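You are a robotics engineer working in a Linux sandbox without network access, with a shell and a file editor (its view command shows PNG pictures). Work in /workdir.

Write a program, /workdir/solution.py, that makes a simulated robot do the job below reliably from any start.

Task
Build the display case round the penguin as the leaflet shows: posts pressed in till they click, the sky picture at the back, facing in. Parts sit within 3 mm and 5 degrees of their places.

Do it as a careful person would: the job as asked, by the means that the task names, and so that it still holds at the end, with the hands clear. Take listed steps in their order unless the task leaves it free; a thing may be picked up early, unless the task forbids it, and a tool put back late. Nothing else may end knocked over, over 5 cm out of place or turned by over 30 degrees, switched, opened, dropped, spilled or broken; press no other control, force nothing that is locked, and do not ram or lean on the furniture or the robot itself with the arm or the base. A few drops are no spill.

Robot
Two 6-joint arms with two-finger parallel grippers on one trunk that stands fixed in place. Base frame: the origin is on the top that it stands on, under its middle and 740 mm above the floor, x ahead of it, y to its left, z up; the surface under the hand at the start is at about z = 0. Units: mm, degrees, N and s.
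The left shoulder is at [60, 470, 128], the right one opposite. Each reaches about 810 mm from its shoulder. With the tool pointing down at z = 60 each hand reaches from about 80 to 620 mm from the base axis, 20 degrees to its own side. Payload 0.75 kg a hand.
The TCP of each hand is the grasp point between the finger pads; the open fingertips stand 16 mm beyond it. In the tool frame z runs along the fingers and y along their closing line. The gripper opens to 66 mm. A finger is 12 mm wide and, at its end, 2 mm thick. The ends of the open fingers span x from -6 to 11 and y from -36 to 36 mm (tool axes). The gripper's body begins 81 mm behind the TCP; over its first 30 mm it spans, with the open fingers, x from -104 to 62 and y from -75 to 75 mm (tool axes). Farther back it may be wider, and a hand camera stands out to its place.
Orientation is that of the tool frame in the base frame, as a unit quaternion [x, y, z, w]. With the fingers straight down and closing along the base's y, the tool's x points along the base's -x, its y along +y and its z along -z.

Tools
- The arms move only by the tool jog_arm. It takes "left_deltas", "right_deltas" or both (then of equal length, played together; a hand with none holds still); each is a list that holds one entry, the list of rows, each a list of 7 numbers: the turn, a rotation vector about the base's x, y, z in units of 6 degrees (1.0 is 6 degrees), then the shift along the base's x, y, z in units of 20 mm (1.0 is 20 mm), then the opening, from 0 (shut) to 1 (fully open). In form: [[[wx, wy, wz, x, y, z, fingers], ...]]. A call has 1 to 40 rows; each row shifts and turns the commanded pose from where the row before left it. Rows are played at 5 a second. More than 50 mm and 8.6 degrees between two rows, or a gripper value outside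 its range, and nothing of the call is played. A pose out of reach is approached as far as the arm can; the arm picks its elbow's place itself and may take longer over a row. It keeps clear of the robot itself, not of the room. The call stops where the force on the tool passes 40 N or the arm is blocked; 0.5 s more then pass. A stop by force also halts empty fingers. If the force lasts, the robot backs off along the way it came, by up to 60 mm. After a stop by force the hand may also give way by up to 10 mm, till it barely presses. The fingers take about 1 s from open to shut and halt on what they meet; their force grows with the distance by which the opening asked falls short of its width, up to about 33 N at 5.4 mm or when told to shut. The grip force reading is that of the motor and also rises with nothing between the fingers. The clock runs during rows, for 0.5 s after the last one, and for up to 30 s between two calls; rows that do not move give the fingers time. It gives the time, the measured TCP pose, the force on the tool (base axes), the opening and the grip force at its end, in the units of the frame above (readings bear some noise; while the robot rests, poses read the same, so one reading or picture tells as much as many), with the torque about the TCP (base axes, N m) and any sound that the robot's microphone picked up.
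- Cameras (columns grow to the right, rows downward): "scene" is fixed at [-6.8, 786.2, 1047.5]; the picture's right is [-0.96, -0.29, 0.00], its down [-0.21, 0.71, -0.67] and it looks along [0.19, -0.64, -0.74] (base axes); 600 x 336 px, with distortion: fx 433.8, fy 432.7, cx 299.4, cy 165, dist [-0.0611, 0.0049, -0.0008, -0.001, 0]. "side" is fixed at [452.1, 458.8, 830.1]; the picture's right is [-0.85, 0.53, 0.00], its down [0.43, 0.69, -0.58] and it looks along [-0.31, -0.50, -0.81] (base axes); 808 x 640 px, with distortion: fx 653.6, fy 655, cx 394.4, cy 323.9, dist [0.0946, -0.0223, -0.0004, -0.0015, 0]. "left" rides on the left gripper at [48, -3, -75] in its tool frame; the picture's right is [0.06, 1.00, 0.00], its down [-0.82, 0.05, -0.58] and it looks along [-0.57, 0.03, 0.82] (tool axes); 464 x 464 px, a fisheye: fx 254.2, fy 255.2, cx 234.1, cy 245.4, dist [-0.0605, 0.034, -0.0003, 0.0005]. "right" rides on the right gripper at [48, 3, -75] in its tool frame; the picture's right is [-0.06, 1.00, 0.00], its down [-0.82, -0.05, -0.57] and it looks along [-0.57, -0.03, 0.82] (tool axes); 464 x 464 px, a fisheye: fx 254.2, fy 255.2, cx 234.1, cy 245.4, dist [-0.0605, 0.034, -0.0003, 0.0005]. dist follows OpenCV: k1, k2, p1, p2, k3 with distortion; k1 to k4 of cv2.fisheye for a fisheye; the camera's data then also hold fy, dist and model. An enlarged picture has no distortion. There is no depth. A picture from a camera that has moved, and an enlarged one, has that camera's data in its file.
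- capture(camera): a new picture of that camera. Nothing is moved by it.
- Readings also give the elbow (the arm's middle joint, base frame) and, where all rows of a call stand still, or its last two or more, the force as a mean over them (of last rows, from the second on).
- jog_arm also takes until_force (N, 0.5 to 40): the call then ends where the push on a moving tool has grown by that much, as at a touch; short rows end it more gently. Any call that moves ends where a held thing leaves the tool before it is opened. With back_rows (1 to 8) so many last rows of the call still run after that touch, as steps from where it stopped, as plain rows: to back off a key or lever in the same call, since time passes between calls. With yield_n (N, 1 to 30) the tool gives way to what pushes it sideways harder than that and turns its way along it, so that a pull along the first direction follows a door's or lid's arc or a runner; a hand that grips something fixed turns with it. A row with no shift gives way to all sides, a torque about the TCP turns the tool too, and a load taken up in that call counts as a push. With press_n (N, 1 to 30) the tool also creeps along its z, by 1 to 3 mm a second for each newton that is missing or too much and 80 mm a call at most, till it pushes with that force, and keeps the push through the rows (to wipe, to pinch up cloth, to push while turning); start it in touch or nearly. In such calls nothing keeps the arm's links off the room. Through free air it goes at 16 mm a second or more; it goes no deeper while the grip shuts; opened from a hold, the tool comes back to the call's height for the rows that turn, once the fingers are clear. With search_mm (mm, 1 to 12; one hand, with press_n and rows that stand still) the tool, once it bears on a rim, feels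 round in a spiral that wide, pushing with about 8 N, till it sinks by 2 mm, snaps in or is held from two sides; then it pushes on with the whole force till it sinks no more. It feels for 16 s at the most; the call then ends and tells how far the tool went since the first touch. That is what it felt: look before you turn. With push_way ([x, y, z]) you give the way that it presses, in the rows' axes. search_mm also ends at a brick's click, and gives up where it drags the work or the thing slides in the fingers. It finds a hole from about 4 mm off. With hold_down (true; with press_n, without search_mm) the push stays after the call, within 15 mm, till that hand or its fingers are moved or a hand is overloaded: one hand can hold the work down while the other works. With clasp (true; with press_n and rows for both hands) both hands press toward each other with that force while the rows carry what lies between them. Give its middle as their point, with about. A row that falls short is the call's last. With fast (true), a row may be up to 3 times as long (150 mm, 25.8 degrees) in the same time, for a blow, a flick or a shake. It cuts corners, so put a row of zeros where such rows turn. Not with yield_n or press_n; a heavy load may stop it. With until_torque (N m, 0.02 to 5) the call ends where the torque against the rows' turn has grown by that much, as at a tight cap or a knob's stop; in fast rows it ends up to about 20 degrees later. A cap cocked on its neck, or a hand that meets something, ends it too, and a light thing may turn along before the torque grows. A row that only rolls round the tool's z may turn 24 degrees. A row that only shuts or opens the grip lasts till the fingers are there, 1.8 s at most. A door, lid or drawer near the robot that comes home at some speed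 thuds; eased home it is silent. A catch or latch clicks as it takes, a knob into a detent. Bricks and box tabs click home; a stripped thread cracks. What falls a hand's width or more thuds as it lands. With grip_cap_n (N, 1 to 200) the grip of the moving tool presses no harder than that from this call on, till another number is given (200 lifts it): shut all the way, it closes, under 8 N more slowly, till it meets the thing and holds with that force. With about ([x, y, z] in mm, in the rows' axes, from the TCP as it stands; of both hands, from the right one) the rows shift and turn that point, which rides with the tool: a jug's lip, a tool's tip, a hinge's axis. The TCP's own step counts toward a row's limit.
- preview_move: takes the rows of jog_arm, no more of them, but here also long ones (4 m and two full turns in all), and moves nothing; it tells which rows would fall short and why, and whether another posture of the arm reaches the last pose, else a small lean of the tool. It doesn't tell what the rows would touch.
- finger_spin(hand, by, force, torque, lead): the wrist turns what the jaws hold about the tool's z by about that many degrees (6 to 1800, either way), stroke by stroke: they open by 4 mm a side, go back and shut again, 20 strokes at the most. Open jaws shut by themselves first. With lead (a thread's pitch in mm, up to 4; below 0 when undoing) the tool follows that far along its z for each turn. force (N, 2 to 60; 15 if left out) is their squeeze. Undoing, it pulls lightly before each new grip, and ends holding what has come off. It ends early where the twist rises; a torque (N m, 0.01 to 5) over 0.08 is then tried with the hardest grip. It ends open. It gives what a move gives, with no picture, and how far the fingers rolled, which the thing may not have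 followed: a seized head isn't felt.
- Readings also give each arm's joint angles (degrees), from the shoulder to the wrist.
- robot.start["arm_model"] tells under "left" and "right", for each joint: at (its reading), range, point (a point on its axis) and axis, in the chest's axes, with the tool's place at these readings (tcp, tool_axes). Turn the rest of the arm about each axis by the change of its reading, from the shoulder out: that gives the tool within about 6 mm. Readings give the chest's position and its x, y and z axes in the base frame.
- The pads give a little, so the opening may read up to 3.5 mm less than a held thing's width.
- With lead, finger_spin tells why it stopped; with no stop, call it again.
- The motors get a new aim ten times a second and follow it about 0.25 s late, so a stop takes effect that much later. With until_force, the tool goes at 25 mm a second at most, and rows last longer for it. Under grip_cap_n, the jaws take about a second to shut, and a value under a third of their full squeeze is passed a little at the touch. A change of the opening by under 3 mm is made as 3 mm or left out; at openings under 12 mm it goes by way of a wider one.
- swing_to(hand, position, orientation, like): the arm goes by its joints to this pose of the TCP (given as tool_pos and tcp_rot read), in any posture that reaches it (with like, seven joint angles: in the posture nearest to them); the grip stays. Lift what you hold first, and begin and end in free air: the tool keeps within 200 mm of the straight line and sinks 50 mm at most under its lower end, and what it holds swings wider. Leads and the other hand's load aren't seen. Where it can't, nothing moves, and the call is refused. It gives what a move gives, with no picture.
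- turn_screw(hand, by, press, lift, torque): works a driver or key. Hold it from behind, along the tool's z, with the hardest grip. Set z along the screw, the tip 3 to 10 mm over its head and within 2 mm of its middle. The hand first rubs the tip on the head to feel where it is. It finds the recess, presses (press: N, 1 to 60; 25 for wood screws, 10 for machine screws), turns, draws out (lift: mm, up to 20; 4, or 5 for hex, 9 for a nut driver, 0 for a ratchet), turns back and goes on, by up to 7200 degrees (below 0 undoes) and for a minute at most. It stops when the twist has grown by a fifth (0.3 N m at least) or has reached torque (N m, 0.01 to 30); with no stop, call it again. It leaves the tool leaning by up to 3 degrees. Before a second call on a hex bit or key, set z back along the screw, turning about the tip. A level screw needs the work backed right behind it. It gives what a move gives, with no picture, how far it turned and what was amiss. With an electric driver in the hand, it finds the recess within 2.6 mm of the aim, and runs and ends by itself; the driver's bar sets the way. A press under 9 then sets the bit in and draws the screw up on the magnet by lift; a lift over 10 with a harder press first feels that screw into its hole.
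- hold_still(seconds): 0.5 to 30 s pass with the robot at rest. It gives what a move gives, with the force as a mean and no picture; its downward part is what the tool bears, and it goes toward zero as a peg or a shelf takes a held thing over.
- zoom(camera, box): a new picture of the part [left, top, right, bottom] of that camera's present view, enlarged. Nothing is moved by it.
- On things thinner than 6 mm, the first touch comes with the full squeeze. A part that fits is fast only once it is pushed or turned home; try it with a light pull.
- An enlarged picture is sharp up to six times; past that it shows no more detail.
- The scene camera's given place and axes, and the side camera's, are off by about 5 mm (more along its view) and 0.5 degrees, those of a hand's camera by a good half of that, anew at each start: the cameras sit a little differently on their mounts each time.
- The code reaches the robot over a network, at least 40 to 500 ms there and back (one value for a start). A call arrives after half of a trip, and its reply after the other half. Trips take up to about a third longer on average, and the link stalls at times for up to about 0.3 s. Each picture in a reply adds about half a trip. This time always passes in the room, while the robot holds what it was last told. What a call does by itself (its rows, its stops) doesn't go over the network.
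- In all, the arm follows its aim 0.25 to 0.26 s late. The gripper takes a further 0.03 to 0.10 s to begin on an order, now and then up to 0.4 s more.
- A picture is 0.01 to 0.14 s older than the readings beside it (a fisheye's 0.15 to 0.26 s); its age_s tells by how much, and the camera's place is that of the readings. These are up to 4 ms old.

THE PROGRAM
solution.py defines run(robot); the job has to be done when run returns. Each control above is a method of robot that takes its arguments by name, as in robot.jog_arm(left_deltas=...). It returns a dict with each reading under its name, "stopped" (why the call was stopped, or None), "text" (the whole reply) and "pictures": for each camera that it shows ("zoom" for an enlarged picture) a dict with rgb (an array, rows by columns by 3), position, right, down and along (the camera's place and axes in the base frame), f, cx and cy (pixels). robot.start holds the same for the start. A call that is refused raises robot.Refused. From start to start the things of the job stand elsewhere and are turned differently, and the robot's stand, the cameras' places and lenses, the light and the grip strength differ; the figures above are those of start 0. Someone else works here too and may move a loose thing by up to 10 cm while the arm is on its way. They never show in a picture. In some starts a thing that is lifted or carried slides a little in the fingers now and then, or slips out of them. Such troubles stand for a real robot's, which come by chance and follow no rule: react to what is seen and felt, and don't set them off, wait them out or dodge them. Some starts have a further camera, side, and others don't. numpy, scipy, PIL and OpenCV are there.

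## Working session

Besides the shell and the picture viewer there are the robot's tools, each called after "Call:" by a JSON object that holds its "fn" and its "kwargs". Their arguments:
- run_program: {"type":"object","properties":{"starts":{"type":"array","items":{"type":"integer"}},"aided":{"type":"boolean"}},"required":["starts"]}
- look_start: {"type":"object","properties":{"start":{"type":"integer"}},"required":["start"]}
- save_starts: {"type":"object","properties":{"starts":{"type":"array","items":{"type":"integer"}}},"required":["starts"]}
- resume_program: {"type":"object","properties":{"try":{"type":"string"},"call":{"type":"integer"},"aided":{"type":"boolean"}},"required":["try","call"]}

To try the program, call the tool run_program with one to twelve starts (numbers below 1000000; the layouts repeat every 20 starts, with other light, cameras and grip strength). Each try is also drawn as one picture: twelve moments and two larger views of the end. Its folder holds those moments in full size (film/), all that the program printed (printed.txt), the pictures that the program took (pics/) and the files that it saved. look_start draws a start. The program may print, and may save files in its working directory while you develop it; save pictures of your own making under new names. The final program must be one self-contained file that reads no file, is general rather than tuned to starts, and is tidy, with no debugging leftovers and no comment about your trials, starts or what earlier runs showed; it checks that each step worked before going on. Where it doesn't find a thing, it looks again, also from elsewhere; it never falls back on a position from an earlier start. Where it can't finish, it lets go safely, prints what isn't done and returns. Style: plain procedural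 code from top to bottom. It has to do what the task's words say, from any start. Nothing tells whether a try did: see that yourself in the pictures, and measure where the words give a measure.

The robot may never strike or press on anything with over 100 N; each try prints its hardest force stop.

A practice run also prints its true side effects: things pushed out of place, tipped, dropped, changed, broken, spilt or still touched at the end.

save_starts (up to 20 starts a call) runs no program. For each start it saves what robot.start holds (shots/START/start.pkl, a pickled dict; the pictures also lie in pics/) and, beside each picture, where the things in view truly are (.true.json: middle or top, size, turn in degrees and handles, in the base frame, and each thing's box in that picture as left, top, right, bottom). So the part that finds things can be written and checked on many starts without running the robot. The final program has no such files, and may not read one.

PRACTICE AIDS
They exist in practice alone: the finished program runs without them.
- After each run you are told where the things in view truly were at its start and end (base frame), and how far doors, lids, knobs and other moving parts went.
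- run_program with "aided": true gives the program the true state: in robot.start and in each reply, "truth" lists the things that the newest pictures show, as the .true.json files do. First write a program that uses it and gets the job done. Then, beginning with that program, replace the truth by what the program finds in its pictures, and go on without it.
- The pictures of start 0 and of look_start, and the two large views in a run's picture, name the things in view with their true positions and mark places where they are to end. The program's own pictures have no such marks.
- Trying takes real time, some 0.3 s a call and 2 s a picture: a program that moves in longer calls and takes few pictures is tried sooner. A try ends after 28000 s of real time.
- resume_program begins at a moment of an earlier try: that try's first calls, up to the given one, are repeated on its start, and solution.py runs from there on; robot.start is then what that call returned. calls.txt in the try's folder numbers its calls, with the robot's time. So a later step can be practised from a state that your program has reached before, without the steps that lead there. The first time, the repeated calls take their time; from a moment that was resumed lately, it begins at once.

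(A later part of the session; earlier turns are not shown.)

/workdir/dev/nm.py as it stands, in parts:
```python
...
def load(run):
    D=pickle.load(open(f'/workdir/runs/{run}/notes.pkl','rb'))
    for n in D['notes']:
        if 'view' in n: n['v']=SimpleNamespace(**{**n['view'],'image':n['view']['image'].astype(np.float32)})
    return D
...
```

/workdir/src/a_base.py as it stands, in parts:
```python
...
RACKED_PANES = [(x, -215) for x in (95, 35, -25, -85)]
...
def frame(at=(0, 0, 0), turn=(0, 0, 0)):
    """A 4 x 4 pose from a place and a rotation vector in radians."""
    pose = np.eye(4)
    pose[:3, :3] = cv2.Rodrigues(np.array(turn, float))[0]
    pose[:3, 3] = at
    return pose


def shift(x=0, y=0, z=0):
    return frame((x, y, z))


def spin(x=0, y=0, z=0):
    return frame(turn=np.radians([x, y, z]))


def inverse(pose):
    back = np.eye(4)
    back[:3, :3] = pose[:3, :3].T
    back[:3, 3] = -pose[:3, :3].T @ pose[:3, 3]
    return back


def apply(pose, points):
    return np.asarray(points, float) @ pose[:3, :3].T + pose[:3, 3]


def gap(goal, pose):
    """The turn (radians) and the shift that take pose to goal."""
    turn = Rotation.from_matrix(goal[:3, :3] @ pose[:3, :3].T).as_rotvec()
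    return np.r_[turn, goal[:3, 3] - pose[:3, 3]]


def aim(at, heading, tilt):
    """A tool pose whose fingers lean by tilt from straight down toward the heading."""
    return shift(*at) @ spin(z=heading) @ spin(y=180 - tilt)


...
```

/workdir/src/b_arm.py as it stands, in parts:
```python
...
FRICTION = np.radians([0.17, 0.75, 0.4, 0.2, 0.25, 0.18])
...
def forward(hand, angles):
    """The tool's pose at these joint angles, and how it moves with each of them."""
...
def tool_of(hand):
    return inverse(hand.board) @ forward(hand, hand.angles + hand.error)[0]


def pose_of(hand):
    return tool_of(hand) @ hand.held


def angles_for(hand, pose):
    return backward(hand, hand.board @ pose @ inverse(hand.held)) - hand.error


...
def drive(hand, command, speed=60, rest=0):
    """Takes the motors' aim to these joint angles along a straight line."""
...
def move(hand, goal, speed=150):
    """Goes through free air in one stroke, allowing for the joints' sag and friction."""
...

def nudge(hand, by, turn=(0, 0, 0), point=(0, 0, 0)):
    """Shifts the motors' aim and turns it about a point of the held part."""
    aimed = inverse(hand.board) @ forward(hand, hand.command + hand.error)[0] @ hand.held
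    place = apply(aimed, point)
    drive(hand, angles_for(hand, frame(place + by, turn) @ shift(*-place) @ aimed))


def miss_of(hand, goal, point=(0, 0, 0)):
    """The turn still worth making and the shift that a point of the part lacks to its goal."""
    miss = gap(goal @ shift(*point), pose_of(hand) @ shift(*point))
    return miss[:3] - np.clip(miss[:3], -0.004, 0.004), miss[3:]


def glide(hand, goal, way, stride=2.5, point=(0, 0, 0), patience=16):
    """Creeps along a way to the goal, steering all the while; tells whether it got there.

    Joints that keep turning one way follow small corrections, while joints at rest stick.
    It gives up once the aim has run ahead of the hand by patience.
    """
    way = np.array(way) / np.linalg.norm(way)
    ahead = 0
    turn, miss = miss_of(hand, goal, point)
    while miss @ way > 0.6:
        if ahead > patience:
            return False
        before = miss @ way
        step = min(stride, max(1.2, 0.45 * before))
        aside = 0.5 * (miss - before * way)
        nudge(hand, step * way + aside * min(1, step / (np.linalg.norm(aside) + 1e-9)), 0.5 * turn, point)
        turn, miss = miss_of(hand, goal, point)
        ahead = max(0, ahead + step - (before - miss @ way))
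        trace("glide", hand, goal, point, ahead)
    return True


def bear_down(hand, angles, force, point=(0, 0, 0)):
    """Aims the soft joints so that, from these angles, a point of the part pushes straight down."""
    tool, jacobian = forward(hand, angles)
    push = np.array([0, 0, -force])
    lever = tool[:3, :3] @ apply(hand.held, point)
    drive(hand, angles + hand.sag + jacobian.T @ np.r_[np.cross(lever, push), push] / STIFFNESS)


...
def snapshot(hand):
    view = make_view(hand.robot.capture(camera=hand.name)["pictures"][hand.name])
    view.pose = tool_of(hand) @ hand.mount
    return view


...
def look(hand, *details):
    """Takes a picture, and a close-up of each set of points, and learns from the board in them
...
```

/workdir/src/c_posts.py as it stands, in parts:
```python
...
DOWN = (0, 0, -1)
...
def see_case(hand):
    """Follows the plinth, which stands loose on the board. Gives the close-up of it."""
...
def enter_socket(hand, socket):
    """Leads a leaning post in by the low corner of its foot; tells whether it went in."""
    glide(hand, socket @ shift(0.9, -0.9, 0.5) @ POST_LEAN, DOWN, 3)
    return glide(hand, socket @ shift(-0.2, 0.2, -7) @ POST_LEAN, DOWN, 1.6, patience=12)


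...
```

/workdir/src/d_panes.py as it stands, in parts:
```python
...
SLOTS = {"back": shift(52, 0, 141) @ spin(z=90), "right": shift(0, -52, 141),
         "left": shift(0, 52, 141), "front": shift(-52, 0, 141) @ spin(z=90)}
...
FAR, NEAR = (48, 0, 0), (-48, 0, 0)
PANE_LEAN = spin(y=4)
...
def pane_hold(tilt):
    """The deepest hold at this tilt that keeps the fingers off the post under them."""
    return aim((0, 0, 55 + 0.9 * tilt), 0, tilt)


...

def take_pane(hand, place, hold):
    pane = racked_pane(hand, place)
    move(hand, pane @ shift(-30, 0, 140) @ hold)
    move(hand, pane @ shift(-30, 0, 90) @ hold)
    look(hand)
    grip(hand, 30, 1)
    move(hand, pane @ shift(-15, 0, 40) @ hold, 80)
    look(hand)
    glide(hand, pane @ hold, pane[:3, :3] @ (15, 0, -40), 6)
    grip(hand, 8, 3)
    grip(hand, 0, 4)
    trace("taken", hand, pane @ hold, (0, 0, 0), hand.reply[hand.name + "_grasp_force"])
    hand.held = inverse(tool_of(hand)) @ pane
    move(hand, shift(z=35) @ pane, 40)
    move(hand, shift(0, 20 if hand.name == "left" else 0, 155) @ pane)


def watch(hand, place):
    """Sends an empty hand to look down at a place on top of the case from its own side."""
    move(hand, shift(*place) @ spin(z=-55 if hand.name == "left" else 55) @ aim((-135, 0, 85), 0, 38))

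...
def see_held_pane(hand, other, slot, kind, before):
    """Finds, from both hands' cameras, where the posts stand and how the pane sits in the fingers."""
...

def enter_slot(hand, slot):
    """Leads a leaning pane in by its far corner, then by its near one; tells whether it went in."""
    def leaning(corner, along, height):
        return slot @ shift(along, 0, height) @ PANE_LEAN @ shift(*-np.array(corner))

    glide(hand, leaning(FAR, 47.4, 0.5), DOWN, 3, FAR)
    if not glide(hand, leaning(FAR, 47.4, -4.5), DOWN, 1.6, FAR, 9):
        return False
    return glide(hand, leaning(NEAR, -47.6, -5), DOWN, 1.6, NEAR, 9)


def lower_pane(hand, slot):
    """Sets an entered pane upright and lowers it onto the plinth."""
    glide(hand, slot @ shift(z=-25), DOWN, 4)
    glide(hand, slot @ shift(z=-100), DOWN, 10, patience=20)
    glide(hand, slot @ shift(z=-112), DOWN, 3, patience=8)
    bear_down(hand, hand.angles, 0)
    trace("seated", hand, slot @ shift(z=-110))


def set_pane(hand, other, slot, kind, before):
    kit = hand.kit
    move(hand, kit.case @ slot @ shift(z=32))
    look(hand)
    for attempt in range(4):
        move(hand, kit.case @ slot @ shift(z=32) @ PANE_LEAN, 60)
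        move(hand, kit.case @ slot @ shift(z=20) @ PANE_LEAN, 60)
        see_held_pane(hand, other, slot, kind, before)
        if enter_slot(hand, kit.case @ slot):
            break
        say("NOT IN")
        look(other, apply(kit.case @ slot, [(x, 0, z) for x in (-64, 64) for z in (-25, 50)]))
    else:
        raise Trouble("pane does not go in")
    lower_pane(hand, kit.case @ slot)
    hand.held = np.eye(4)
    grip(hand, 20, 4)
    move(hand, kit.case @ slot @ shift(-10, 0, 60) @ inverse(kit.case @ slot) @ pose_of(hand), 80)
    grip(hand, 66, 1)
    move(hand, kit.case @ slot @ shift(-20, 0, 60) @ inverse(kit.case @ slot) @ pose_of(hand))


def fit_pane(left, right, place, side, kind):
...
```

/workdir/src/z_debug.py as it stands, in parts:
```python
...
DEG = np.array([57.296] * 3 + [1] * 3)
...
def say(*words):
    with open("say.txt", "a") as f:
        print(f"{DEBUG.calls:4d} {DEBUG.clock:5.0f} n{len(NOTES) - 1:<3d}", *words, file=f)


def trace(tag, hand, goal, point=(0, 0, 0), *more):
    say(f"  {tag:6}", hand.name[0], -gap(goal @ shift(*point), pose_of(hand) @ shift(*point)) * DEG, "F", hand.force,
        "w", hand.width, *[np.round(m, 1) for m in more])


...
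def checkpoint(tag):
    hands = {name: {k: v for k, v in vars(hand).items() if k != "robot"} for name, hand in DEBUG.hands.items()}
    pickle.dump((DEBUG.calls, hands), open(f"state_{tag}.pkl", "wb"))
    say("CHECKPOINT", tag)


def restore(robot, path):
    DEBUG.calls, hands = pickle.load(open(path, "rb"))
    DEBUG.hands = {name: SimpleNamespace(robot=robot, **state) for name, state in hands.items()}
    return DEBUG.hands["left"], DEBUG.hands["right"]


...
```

View /workdir/dev/t.png

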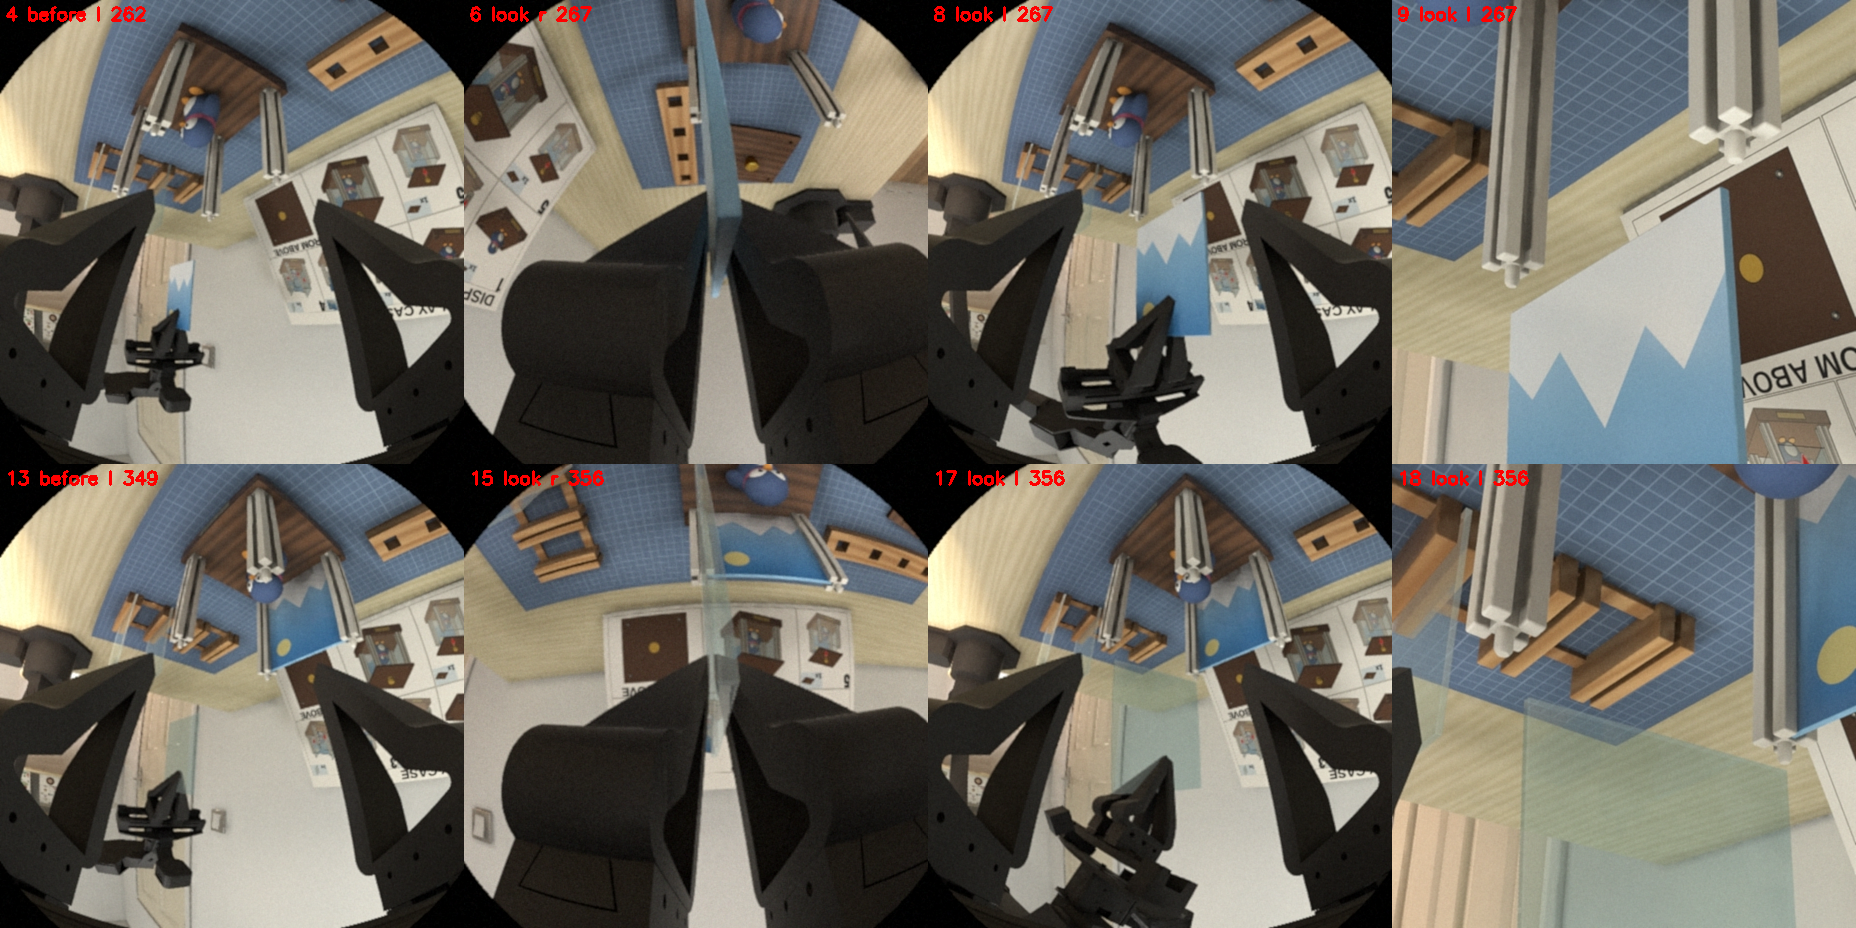

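Call:
{"fn": "resume_program", "kwargs": {"try": "019_start15", "call": 289}}

```text
start 15: the program ran to its end; ended at 426 s after 102 calls; force stops 0; side effects: none; picture: runs/020_start15/film.png
truly, at the start (base frame, mm): sky pane middle [370.0, -215.0, 68.0], turned -90.0 degrees; clear pane middle [310.0, -215.0, 68.0], turned -90.0 degrees; clear pane middle [250.0, -215.0, 68.0], turned -90.0 degrees; clear pane middle [190.0, -215.0, 68.0], turned -90.0 degrees; case lid middle [247.0, 255.0, 22.0], turned -10.0 degrees; grooved corner post middle [355.0, 290.0, 75.0], turned -90.0 degrees; grooved corner post middle [355.0, 235.0, 75.0], turned -90.0 degrees; grooved corner post middle [355.0, 180.0, 75.0], turned -90.0 degrees; grooved corner post middle [355.0, 125.0, 75.0], turned -90.0 degrees; penguin plinth middle [275.0, 0.0, 54.0], turned -90.0 degrees; blue work board middle [295.0, 0.0, 16.0], turned -90.0 degrees; display case leaflet middle [590.0, 2.0, 133.0], turned -89.0 degrees; clay doughnut middle [240.0, 580.0, 9.0], turned 90.0 degrees
truly, at the end (base frame, mm): sky pane middle [326.0, 1.0, 86.0], turned -90.0 degrees; clear pane middle [310.0, -215.0, 68.0], turned -90.0 degrees; clear pane middle [250.0, -215.0, 68.0], turned -90.0 degrees; clear pane middle [190.0, -215.0, 68.0], turned -90.0 degrees; case lid middle [247.0, 255.0, 22.0], turned -10.0 degrees; grooved corner post middle [327.0, -50.0, 83.0], turned -90.0 degrees; grooved corner post middle [223.0, -51.0, 83.0], turned -89.0 degrees; grooved corner post middle [222.0, 53.0, 83.0], turned -90.0 degrees; grooved corner post middle [326.0, 54.0, 83.0], turned -90.0 degrees; penguin plinth middle [275.0, 1.0, 54.0], turned -90.0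 degrees; blue work board middle [295.0, 0.0, 16.0], turned -90.0 degrees; display case leaflet middle [590.0, 2.0, 133.0], turned -89.0 degrees
```

```bash
cd /workdir/dev; cat > t44.py <<'E'
import pickle,numpy as np,cv2,sys
log=pickle.load(open('/workdir/runs/020_start15/log.pkl','rb'))
im=np.full((640,1920,3),255,np.uint8)
for r,side in enumerate(('back','right')):
    C=np.degrees([l[1] for l in log if l[0]==side]); A=np.degrees([l[2] for l in log if l[0]==side])
    for j in range(6):
        c0=(C[:,j].max()+C[:,j].min())/2; s=140/(C[:,j].max()-c0)
        P=np.c_[160+320*j+(C[:,j]-c0)*s,160+320*r-(A[:,j]-c0)*s]
        cv2.line(im,(20+320*j,300+320*r),(300+320*j,20+320*r),(200,200,200))
        cv2.polylines(im,[P.astype(np.int32)],False,(255,0,0))
        for p in P: cv2.circle(im,tuple(int(x) for x in p),2,(0,0,255),-1)
        cv2.putText(im,f"{side} j{j} +-{140/s:.1f}",(10+320*j,20+320*r),0,.5,(0,0,0))
    np.set_printoptions(precision=2,suppress=True,linewidth=250)
    for j in range(3): print(side,j,(C-A)[:,j])
cv2.imwrite('t.png',im)
E
python3 t44.py
```

```text
back 0 [0.76 0.71 0.65 0.72 0.66 0.66 0.68 0.78 0.76 0.63 0.63 0.54 0.48 0.42 0.42 0.49 0.36 0.34 0.44 0.4  0.55 0.47 0.41 0.48 0.48 0.45 0.5  0.41 0.49 0.53 0.58 0.62 0.61 0.66 0.72 0.72 0.76 0.56 0.52 0.54 0.58 0.67 0.69 0.72 0.53 0.53 0.6  0.64 0.66
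 0.69]
back 1 [-0.03 -0.16 -0.04 -0.16 -0.14 -0.03  0.08 -0.2  -0.17 -0.   -0.25 -0.36 -0.57 -0.74 -0.85 -1.09 -1.19 -1.31 -1.52 -1.57 -1.71 -1.53 -1.61 -1.81 -1.82 -1.63 -1.69 -1.87 -1.65 -1.79 -1.45 -1.35 -1.18 -0.97 -0.81 -0.69 -0.43 -0.36 -0.22 -0.07 -0.23
 -0.15 -0.2  -0.08 -0.08 -0.08 -0.   -0.02  0.06  0.2 ]
back 2 [0.31 0.54 0.66 0.75 0.8  0.72 0.49 0.49 0.63 0.33 0.32 0.34 0.64 0.53 0.4  0.62 0.52 0.59 0.71 0.49 0.62 0.49 0.31 0.78 0.68 0.77 0.54 0.71 0.63 0.55 0.54 0.73 0.83 0.85 0.91 0.55 0.5  0.64 0.77 0.86 0.64 0.83 1.01 1.09 0.86 0.83 0.68 0.61 0.66
 0.63]
right 0 [-0.09 -0.12 -0.35 -0.28 -0.22 -0.21 -0.06 -0.03 -0.17 -0.08 -0.17 -0.19 -0.25 -0.3  -0.33 -0.4  -0.48 -0.52 -0.45 -0.45 -0.44 -0.45 -0.28 -0.37 -0.41 -0.32 -0.39 -0.33 -0.35 -0.44 -0.36 -0.3  -0.24 -0.17 -0.12 -0.01  0.04 -0.23 -0.21 -0.07 -0.2
 -0.19 -0.19 -0.12 -0.14 -0.1  -0.14 -0.08 -0.1  -0.06]
right 1 [ 0.61  0.86  0.8   0.74  0.87  0.64  0.91  0.9   0.82  0.71  0.54  0.45  0.31  0.14  0.01 -0.26 -0.43 -0.52 -0.61 -0.62 -0.83 -0.76 -0.63 -0.78 -0.82 -0.45 -0.57 -0.71 -0.52 -0.7  -0.51 -0.35 -0.09  0.06  0.22  0.42  0.55  0.74  0.36  0.58  0.75
  0.75  0.99  0.87  0.97  0.87  0.92  0.77  0.88  1.01]
right 2 [-0.37 -0.4  -0.34 -0.35 -0.25 -0.21 -0.54 -0.45 -0.29 -0.29 -0.4  -0.57 -0.63 -0.72 -0.62 -0.51 -0.46 -0.59 -0.45 -0.58 -0.49 -0.51 -0.61 -0.42 -0.5  -0.63 -0.76 -0.6  -0.7  -0.75 -0.57 -0.45 -0.74 -0.58 -0.47 -0.38 -0.27 -0.56 -0.18 -0.19 -0.22
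 -0.13 -0.21 -0.48 -0.39 -0.25 -0.47 -0.47 -0.45 -0.56]
```

View /workdir/dev/t.png

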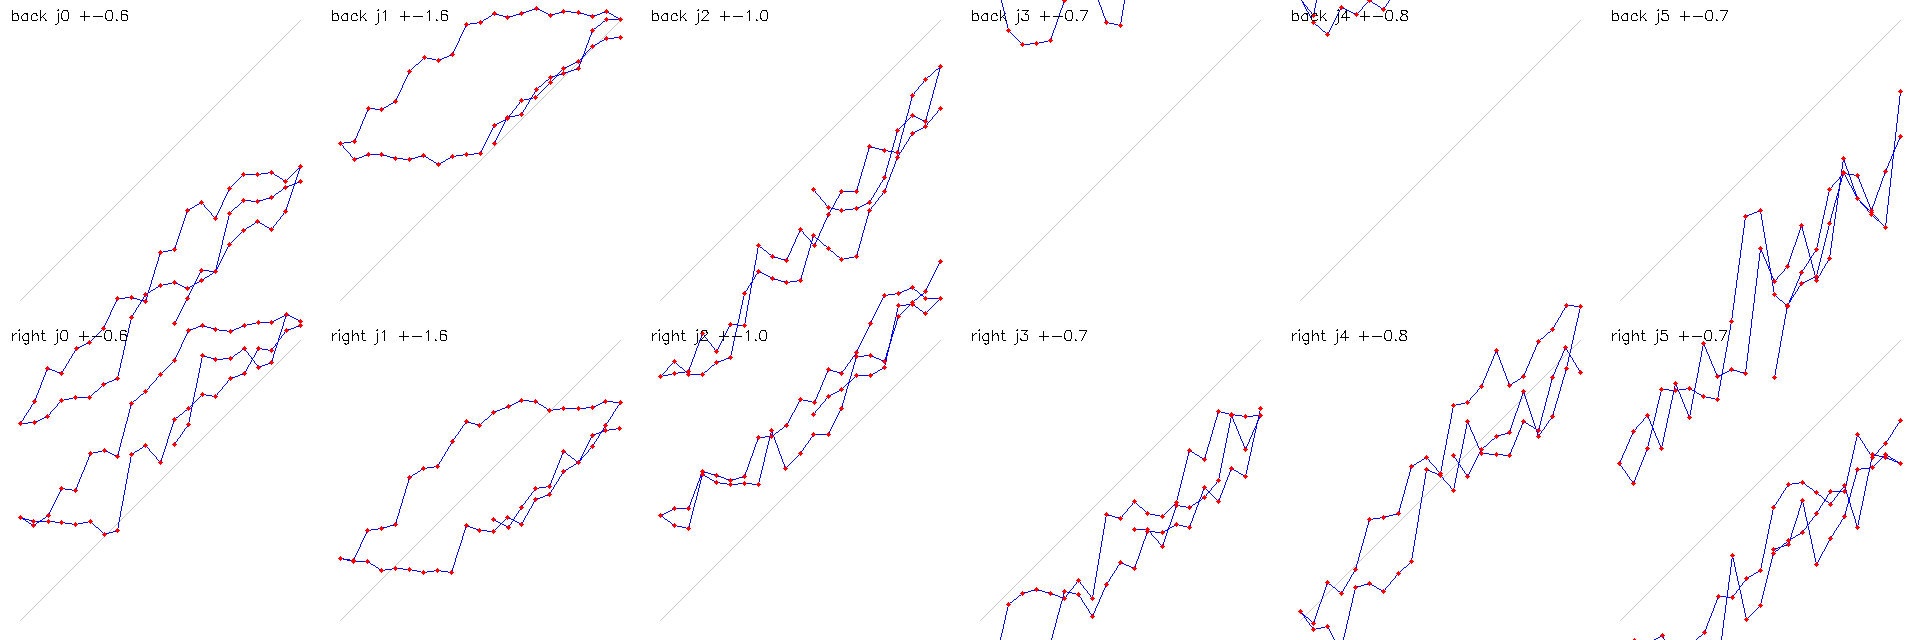

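```bash
cd /workdir/src; cat > x6.py <<'E'


def job(robot):
    left, right = restore(robot, '/workdir/runs/019_start15/state_back.pkl')
    hand = right
    hand.held = inverse(pane_hold(39))
    for side, extra, speed in (("back", 0.5, 60), ("back", 1.0, 60), ("right", 0.5, 60), ("right", 1.0, 60), ("right", 0.5, 25), ("front", 0.5, 25)):
        goal = right.kit.case @ SLOTS[side] @ shift(z=22) @ PANE_LEAN
        move(hand, shift(z=20) @ goal)
        say(side, extra, speed)
        target = angles_for(hand, goal)
        down = target - angles_for(hand, shift(z=10) @ goal)
        ahead = target - angles_for(hand, goal @ shift(-10))
        sign = np.sign(np.where(np.arange(6) < 2, ahead, down))
        stroke = down + sign * (2 * FRICTION + np.radians(extra))
        command = target + hand.sag + sign * FRICTION
        def show(tag, goal):
            e = gap(inverse(goal @ shift(*FAR)) @ pose_of(hand) @ shift(*FAR), np.eye(4)) * DEG
            say(tag, e, "near y", round(e[4] - 96 * np.radians(e[2]), 2))
        for k in range(6):
            drive(hand, command - stroke, 60)
            if k == 5: show("   from", goal)
            drive(hand, command, speed)
            show(" land", goal)
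            command = command + (1 if k < 2 else 0.6) * (target - hand.angles)
        for k in range(3):
            drive(hand, hand.command + 0.4 * down, speed)
            show("  down", shift(z=-4 * k - 4) @ goal)
E
cat a_base.py b_arm.py c_posts.py d_panes.py z_debug.py x6.py > ../solution.py
```

```text
(no output)
```

Call:
{"fn": "resume_program", "kwargs": {"try": "019_start15", "call": 289}}

```text
start 15: the program ran to its end; ended at 460 s after 96 calls; force stops 0; side effects: none; picture: runs/021_start15/film.png
truly, at the start (base frame, mm): sky pane middle [370.0, -215.0, 68.0], turned -90.0 degrees; clear pane middle [310.0, -215.0, 68.0], turned -90.0 degrees; clear pane middle [250.0, -215.0, 68.0], turned -90.0 degrees; clear pane middle [190.0, -215.0, 68.0], turned -90.0 degrees; case lid middle [247.0, 255.0, 22.0], turned -10.0 degrees; grooved corner post middle [355.0, 290.0, 75.0], turned -90.0 degrees; grooved corner post middle [355.0, 235.0, 75.0], turned -90.0 degrees; grooved corner post middle [355.0, 180.0, 75.0], turned -90.0 degrees; grooved corner post middle [355.0, 125.0, 75.0], turned -90.0 degrees; penguin plinth middle [275.0, 0.0, 54.0], turned -90.0 degrees; blue work board middle [295.0, 0.0, 16.0], turned -90.0 degrees; display case leaflet middle [590.0, 2.0, 133.0], turned -89.0 degrees; clay doughnut middle [240.0, 580.0, 9.0], turned 90.0 degrees
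truly, at the end (base frame, mm): sky pane middle [326.0, 1.0, 86.0], turned -90.0 degrees; clear pane middle [310.0, -215.0, 68.0], turned -90.0 degrees; clear pane middle [250.0, -215.0, 68.0], turned -90.0 degrees; clear pane middle [190.0, -215.0, 68.0], turned -90.0 degrees; case lid middle [247.0, 255.0, 22.0], turned -10.0 degrees; grooved corner post middle [327.0, -50.0, 83.0], turned -90.0 degrees; grooved corner post middle [223.0, -51.0, 83.0], turned -89.0 degrees; grooved corner post middle [222.0, 53.0, 83.0], turned -90.0 degrees; grooved corner post middle [326.0, 54.0, 83.0], turned -90.0 degrees; penguin plinth middle [275.0, 1.0, 54.0], turned -90.0 degrees; blue work board middle [295.0, 0.0, 16.0], turned -90.0 degrees; display case leaflet middle [590.0, 2.0, 133.0], turned -89.0 degrees
```

```bash
cd /workdir/runs; cut -c16-150 021_start15/say.txt
```

```text
 back 0.5 60
  land [ 0.44  0.12 -0.19 -0.73  1.31 -0.48] near y 1.62
  land [-0.33 -0.09  0.21  0.91  0.11 -0.4 ] near y -0.23
  land [-0.29  0.25  0.14 -1.38  1.03  1.62] near y 0.8
  land [ 0.17 -0.27 -0.21 -0.38 -0.75 -0.76] near y -0.4
  land [ 0.19  0.04  0.23 -0.96  1.55  0.27] near y 1.16
    from [-0.32 -0.14 -0.96 -5.42 -6.04 20.26] near y -4.43
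  land [-0.05  0.06 -0.04  1.02  0.05  2.79] near y 0.12
   down [0.09 0.3  0.29 0.7  0.86 1.87] near y 0.37
   down [0.12 0.33 0.23 0.81 0.54 0.06] near y 0.16
   down [ 0.32  0.65  0.23 -0.09  1.86 -2.74] near y 1.47
 back 1.0 60
  land [ 0.04  0.24 -0.25 -1.97  1.62 -1.01] near y 2.04
  land [ 0.28  0.22  0.01  0.05 -1.18 -0.44] near y -1.2
  land [ 0.06 -0.13  0.09  0.53  1.13  1.5 ] near y 0.98
  land [-0.28 -0.08  0.06 -0.33  0.58  0.13] near y 0.49
  land [-0.19 -0.01  0.08 -1.    0.73  0.83] near y 0.59
    from [ -0.52  -0.03  -1.56  -9.73 -11.25  22.21] near y -8.63
  land [ 0.15  0.06 -0.13  0.01  0.5   0.32] near y 0.71
   down [ 0.05  0.16 -0.07 -0.06 -0.01 -0.86] near y 0.1
   down [ 0.25  0.48 -0.06 -0.29  0.9  -3.42] near y 1.01
   down [ 0.42  0.55  0.19 -0.47  1.68 -4.89] near y 1.37
 right 0.5 60
  land [ 0.21 -0.31  0.24 -0.16 -0.32 -0.53] near y -0.72
  land [-0.14  0.19 -0.02 -1.21 -1.52 -1.31] near y -1.48
  land [ 0.16 -0.09  0.09 -0.04  2.14 -0.04] near y 1.98
  land [-0.06 -0.18  0.    1.04  0.4   0.91] near y 0.39
  land [ 0.04 -0.3   0.04  0.84  0.71  0.69] near y 0.63
    from [ 0.26  0.5   0.86 -6.89  2.36 14.8 ] near y 0.92
  land [-0.25  0.19 -0.07  0.12  0.53 -0.26] near y 0.64
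   down [-0.48  0.22 -0.4  -0.05 -0.6   0.1 ] near y 0.08
   down [-0.52  0.33 -0.29 -0.06 -0.23 -0.68] near y 0.25
   down [-0.67  0.33 -0.21 -0.11 -0.84 -2.89] near y -0.49
 right 1.0 60
  land [ 0.21 -0.42  0.23  0.53 -0.86  2.11] near y -1.25
  land [ 0.24  0.16  0.25 -0.21  1.78 -0.32] near y 1.36
  land [-0.28 -0.05 -0.33 -0.6  -0.53  0.88] near y 0.03
  land [ 0.1   0.07 -0.04 -0.23 -0.95 -0.94] near y -0.88
  land [-0.01 -0.18 -0.1  -0.2   0.61 -0.08] near y 0.78
    from [  0.59   0.93   1.36 -12.48   4.3   19.52] near y 2.02
  land [-0.14 -0.04  0.23  0.56  0.17  0.38] near y -0.21
   down [-0.5  -0.02  0.22  0.7  -0.86 -2.04] near y -1.22
   down [-0.24 -0.04  0.2   0.7  -0.04 -1.62] near y -0.38
   down [-0.32  0.09 -0.2   1.04 -1.19 -0.8 ] near y -0.86
 right 0.5 25
  land [ 0.43 -0.33  0.32  0.56  1.85  1.12] near y 1.31
  land [-0.31  0.31 -0.21 -0.34 -0.97 -0.77] near y -0.62
  land [-0.15 -0.06 -0.04  0.29 -0.79  1.68] near y -0.73
  land [ 0.11  0.04  0.57 -0.86  0.98 -1.36] near y 0.02
  land [ 0.04 -0.07 -0.21  0.45 -0.72  0.99] near y -0.38
    from [ 0.24  0.4   0.6  -7.58  1.99 16.82] near y 0.99
  land [-0.11 -0.06 -0.14  0.14 -0.09 -0.45] near y 0.14
   down [-0.38  0.1  -0.36 -0.14 -1.66 -1.7 ] near y -1.07
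   down [-0.34  0.11 -0.46 -0.05 -1.36 -1.5 ] near y -0.59
   down [-0.32  0.09 -0.2  -0.04 -0.77 -1.28] near y -0.44
 front 0.5 25
  land [ 0.68 -0.02  0.13  1.92 -1.03 -2.21] near y -1.24
  land [ 0.09 -0.07  0.07  0.67  1.13  0.41] near y 1.01
  land [-0.06  0.15  0.02  0.63 -0.45  0.04] near y -0.48
  land [-0.06 -0.06  0.01  0.43  1.05 -0.41] near y 1.03
  land [-0.06 -0.06  0.01  0.55  0.34 -0.91] near y 0.33
    from [-0.28 -0.01 -0.8  -4.34 -5.7  17.2 ] near y -4.36
  land [-0.   -0.05 -0.14  0.16  0.    1.57] near y 0.25
   down [-0.09  0.12  0.1  -0.67  0.08 -0.42] near y -0.08
   down [-0.11  0.05 -0.08 -0.29 -0.49  0.26] near y -0.36
   down [-0.06  0.15  0.04 -0.62  0.39 -1.04] near y 0.33
```

```bash
cd /workdir/src; python3 - <<'E'
s=open('b_arm.py').read()
a=s.index('def nudge('); b=s.index('def miss_of(')
s=s[:a]+'''def nudge(hand, by, turn=(0, 0, 0), point=(0, 0, 0)):
    """Shifts the motors' aim and turns it about a point of the held part.

    The shoulder has much friction, so its aim jumps most of that when it has to turn back.
    """
    aimed = inverse(hand.board) @ forward(hand, hand.command + hand.error)[0] @ hand.held
    place = apply(aimed, point)
    command = angles_for(hand, frame(place + by, turn) @ shift(*-place) @ aimed)
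    wish = command[1] - hand.command[1]
    if abs(wish) > 0.001:
        slack = np.sign(wish) * (command - hand.angles - hand.sag)[1]
        command[1] += np.sign(wish) * max(0, 0.85 * FRICTION[1] - slack)
    drive(hand, command)
    if hand.force[2] < 3.5:
        lag = hand.command - hand.angles
        hand.sag = np.clip(hand.sag, lag - FRICTION, lag + FRICTION)


'''+s[b:]
a=s.index('def glide('); b=s.index('def bear_down(')
s=s[:a]+'''def glide(hand, goal, way, stride=2.5, point=(0, 0, 0), limit=6):
    """Creeps along a way to the goal, steering all the while; tells whether it got there.

    Joints that keep turning one way follow small corrections, while joints at rest stick.
    It gives up where the hand is borne up by more than limit newtons, or stays behind its aim.
    """
    way = np.array(way) / np.linalg.norm(way)
    ahead, load = 0, 0
    turn, miss = miss_of(hand, goal, point)
    while miss @ way > 0.6:
        before = miss @ way
        step = min(stride, max(1.2, 0.45 * before))
        aside = 0.5 * (miss - before * way)
        nudge(hand, step * way + aside * min(1, step / (np.linalg.norm(aside) + 1e-9)), 0.5 * turn, point)
        turn, miss = miss_of(hand, goal, point)
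        ahead = max(0, ahead + step - (before - miss @ way))
        load = 0.3 * load + 0.7 * hand.force[2]
        trace("glide", hand, goal, point, ahead)
        if load > limit or ahead > 25:
            return False
    return True


'''+s[b:]
open('b_arm.py','w').write(s)
s=open('c_posts.py').read()
s=s.replace("DOWN, 1.6, patience=12)","DOWN, 1.6, limit=8)")
open('c_posts.py','w').write(s)
s=open('d_panes.py').read()
a=s.index('def enter_slot('); b=s.index('def lower_pane(')
s=s[:a]+'''def leaning(slot, corner, along, height):
    """The pose of a leaning pane that has one corner at this place in the slot."""
    return slot @ shift(along, 0, height) @ PANE_LEAN @ shift(*-np.array(corner))


def peck(hand, goal, point):
    """Glides a point down to its goal, and tries anew if it lands on a rim; tells whether it got there."""
    for _ in range(3):
        if glide(hand, goal, DOWN, 1.6, point, 5):
            return True
        say("peck")
        bear_down(hand, hand.angles, 0)
        nudge(hand, (0, 0, 4))
    return False


def enter_slot(hand, slot):
    """Leads a leaning pane in by its far corner, then by its near one; tells whether it went in."""
    return (np.linalg.norm(miss_of(hand, leaning(slot, FAR, 47.4, 10), FAR)[1][:2]) < 2.5
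            and peck(hand, leaning(slot, FAR, 47.4, -4), FAR) and peck(hand, leaning(slot, NEAR, -47.6, -5), NEAR))


'''+s[b:]
s=s.replace('''    glide(hand, slot @ shift(z=-25), DOWN, 4)
    glide(hand, slot @ shift(z=-100), DOWN, 10, patience=20)
    glide(hand, slot @ shift(z=-112), DOWN, 3, patience=8)
''','''    glide(hand, slot @ shift(z=-12) @ spin(y=1), DOWN, 2)
    glide(hand, slot @ shift(z=-25), DOWN, 4)
    glide(hand, slot @ shift(z=-112), DOWN, 10)
''')
s=s.replace('''        move(hand, kit.case @ slot @ shift(z=32) @ PANE_LEAN, 60)
        move(hand, kit.case @ slot @ shift(z=20) @ PANE_LEAN, 60)
        see_held_pane(hand, other, slot, kind, before)
''','''        move(hand, leaning(kit.case @ slot, FAR, 47.4, 28), 60)
        see_held_pane(hand, other, slot, kind, before)
        glide(hand, leaning(kit.case @ slot, FAR, 47.4, 10), DOWN, 3, FAR)
        see_held_pane(hand, other, slot, kind, before)
''')
s=s.replace('''    move(hand, kit.case @ slot @ shift(z=32))
    look(hand)
''','''    move(hand, kit.case @ slot @ shift(z=36) @ PANE_LEAN)
    look(hand)
''')
s=s.replace('''    hand.held = inverse(tool_of(hand)) @ pane
    move(hand, shift(z=35) @ pane, 40)
    move(hand, shift(0, 20 if hand.name == "left" else 0, 155) @ pane)
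''','''    hand.held = inverse(tool_of(hand)) @ pane


def lift_pane(hand):
    pane = pose_of(hand)
    move(hand, shift(z=35) @ pane, 40)
    move(hand, shift(0, 20 if hand.name == "left" else 0, 165) @ pane)
''')
s=s.replace('''        take_pane(hand, place, hold)
        move(hand, kit.case @ shift(-70, 60, 175) @ spin(z=-45))
''','''        take_pane(hand, place, hold)
        lift_pane(hand)
        move(hand, kit.case @ shift(-70, 110, 180) @ spin(z=-45))
''')
s=s.replace('''        take_pane(hand, place, hold)
        before = snapshot(other)
''','''        take_pane(hand, place, hold)
        before = snapshot(other)
        lift_pane(hand)
''')
open('d_panes.py','w').write(s)
s=open('z_debug.py').read()
s=s.replace('''    say(f"  {tag:6}", hand.name[0], -gap(goal @ shift(*point), pose_of(hand) @ shift(*point)) * DEG, "F", hand.force,
        "w", hand.width, *[np.round(m, 1) for m in more])''','''    e = -gap(goal @ shift(*point), pose_of(hand) @ shift(*point)) * DEG
    say(f"  {tag:6}", hand.name[0], " ".join(f"{x:.1f}" for x in e[:3]), "|", " ".join(f"{x:.1f}" for x in e[3:]), "F", *hand.force,
        *(["w", hand.width] if tag != "glide" else []), *[np.round(m, 1) for m in more])''')
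open('z_debug.py','w').write(s)
E
cat > x5.py <<'E'


def job(robot):
    left, right = restore(robot, '/workdir/runs/019_start15/state_back.pkl')
    fit_pane(left, right, RACKED_PANES[1], "right", "tinted")
    checkpoint("right")
    fit_pane(left, right, RACKED_PANES[2], "front", "tinted")
    checkpoint("front")
    see_case(left)
E
cat a_base.py b_arm.py c_posts.py d_panes.py z_debug.py x5.py > ../solution.py
cat > ../dev/sv <<'E'
#!/bin/bash
# sv RUN [first last] : compact say.txt; with g as 4th argument also the glide lines
awk -v a=${2:-0} -v b=${3:-99999} -v g=${4:-n} '$1>=a && $1<=b && (g=="g" || $4!="glide")' /workdir/runs/$1/say.txt | sed 's/  */ /g; s/glide //' | cut -c1-170
E
chmod +x ../dev/sv
```

```text
(no output)
```

Call:
{"fn": "resume_program", "kwargs": {"try": "019_start15", "call": 289}}

```text
start 15: the program ran to its end; ended at 485 s after 183 calls; force stops 0; side effects: case pane is still touched; picture: runs/022_start15/film.png
truly, at the start (base frame, mm): sky pane middle [370.0, -215.0, 68.0], turned -90.0 degrees; clear pane middle [310.0, -215.0, 68.0], turned -90.0 degrees; clear pane middle [250.0, -215.0, 68.0], turned -90.0 degrees; clear pane middle [190.0, -215.0, 68.0], turned -90.0 degrees; case lid middle [247.0, 255.0, 22.0], turned -10.0 degrees; grooved corner post middle [355.0, 290.0, 75.0], turned -90.0 degrees; grooved corner post middle [355.0, 235.0, 75.0], turned -90.0 degrees; grooved corner post middle [355.0, 180.0, 75.0], turned -90.0 degrees; grooved corner post middle [355.0, 125.0, 75.0], turned -90.0 degrees; penguin plinth middle [275.0, 0.0, 54.0], turned -90.0 degrees; blue work board middle [295.0, 0.0, 16.0], turned -90.0 degrees; display case leaflet middle [590.0, 2.0, 133.0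], turned -89.0 degrees; clay doughnut middle [240.0, 580.0, 9.0], turned 90.0 degrees
truly, at the end (base frame, mm): sky pane middle [326.0, 1.0, 86.0], turned -90.0 degrees; clear pane middle [274.0, -52.0, 86.0], turned -180.0 degrees; clear pane middle [219.0, -4.0, 246.0], turned -91.0 degrees; clear pane middle [190.0, -215.0, 68.0], turned -90.0 degrees; case lid middle [247.0, 255.0, 22.0], turned -10.0 degrees; grooved corner post middle [327.0, -51.0, 83.0], turned -89.0 degrees; grooved corner post middle [223.0, -51.0, 83.0], turned -89.0 degrees; grooved corner post middle [222.0, 53.0, 83.0], turned -90.0 degrees; grooved corner post middle [326.0, 53.0, 83.0], turned -90.0 degrees; penguin plinth middle [274.0, 1.0, 54.0], turned -90.0 degrees; blue work board middle [295.0, 0.0, 16.0], turned -90.0 degrees; display case leaflet middle [590.0, 2.0, 133.0], turned -89.0 degrees
TROUBLE pane does not go in
```

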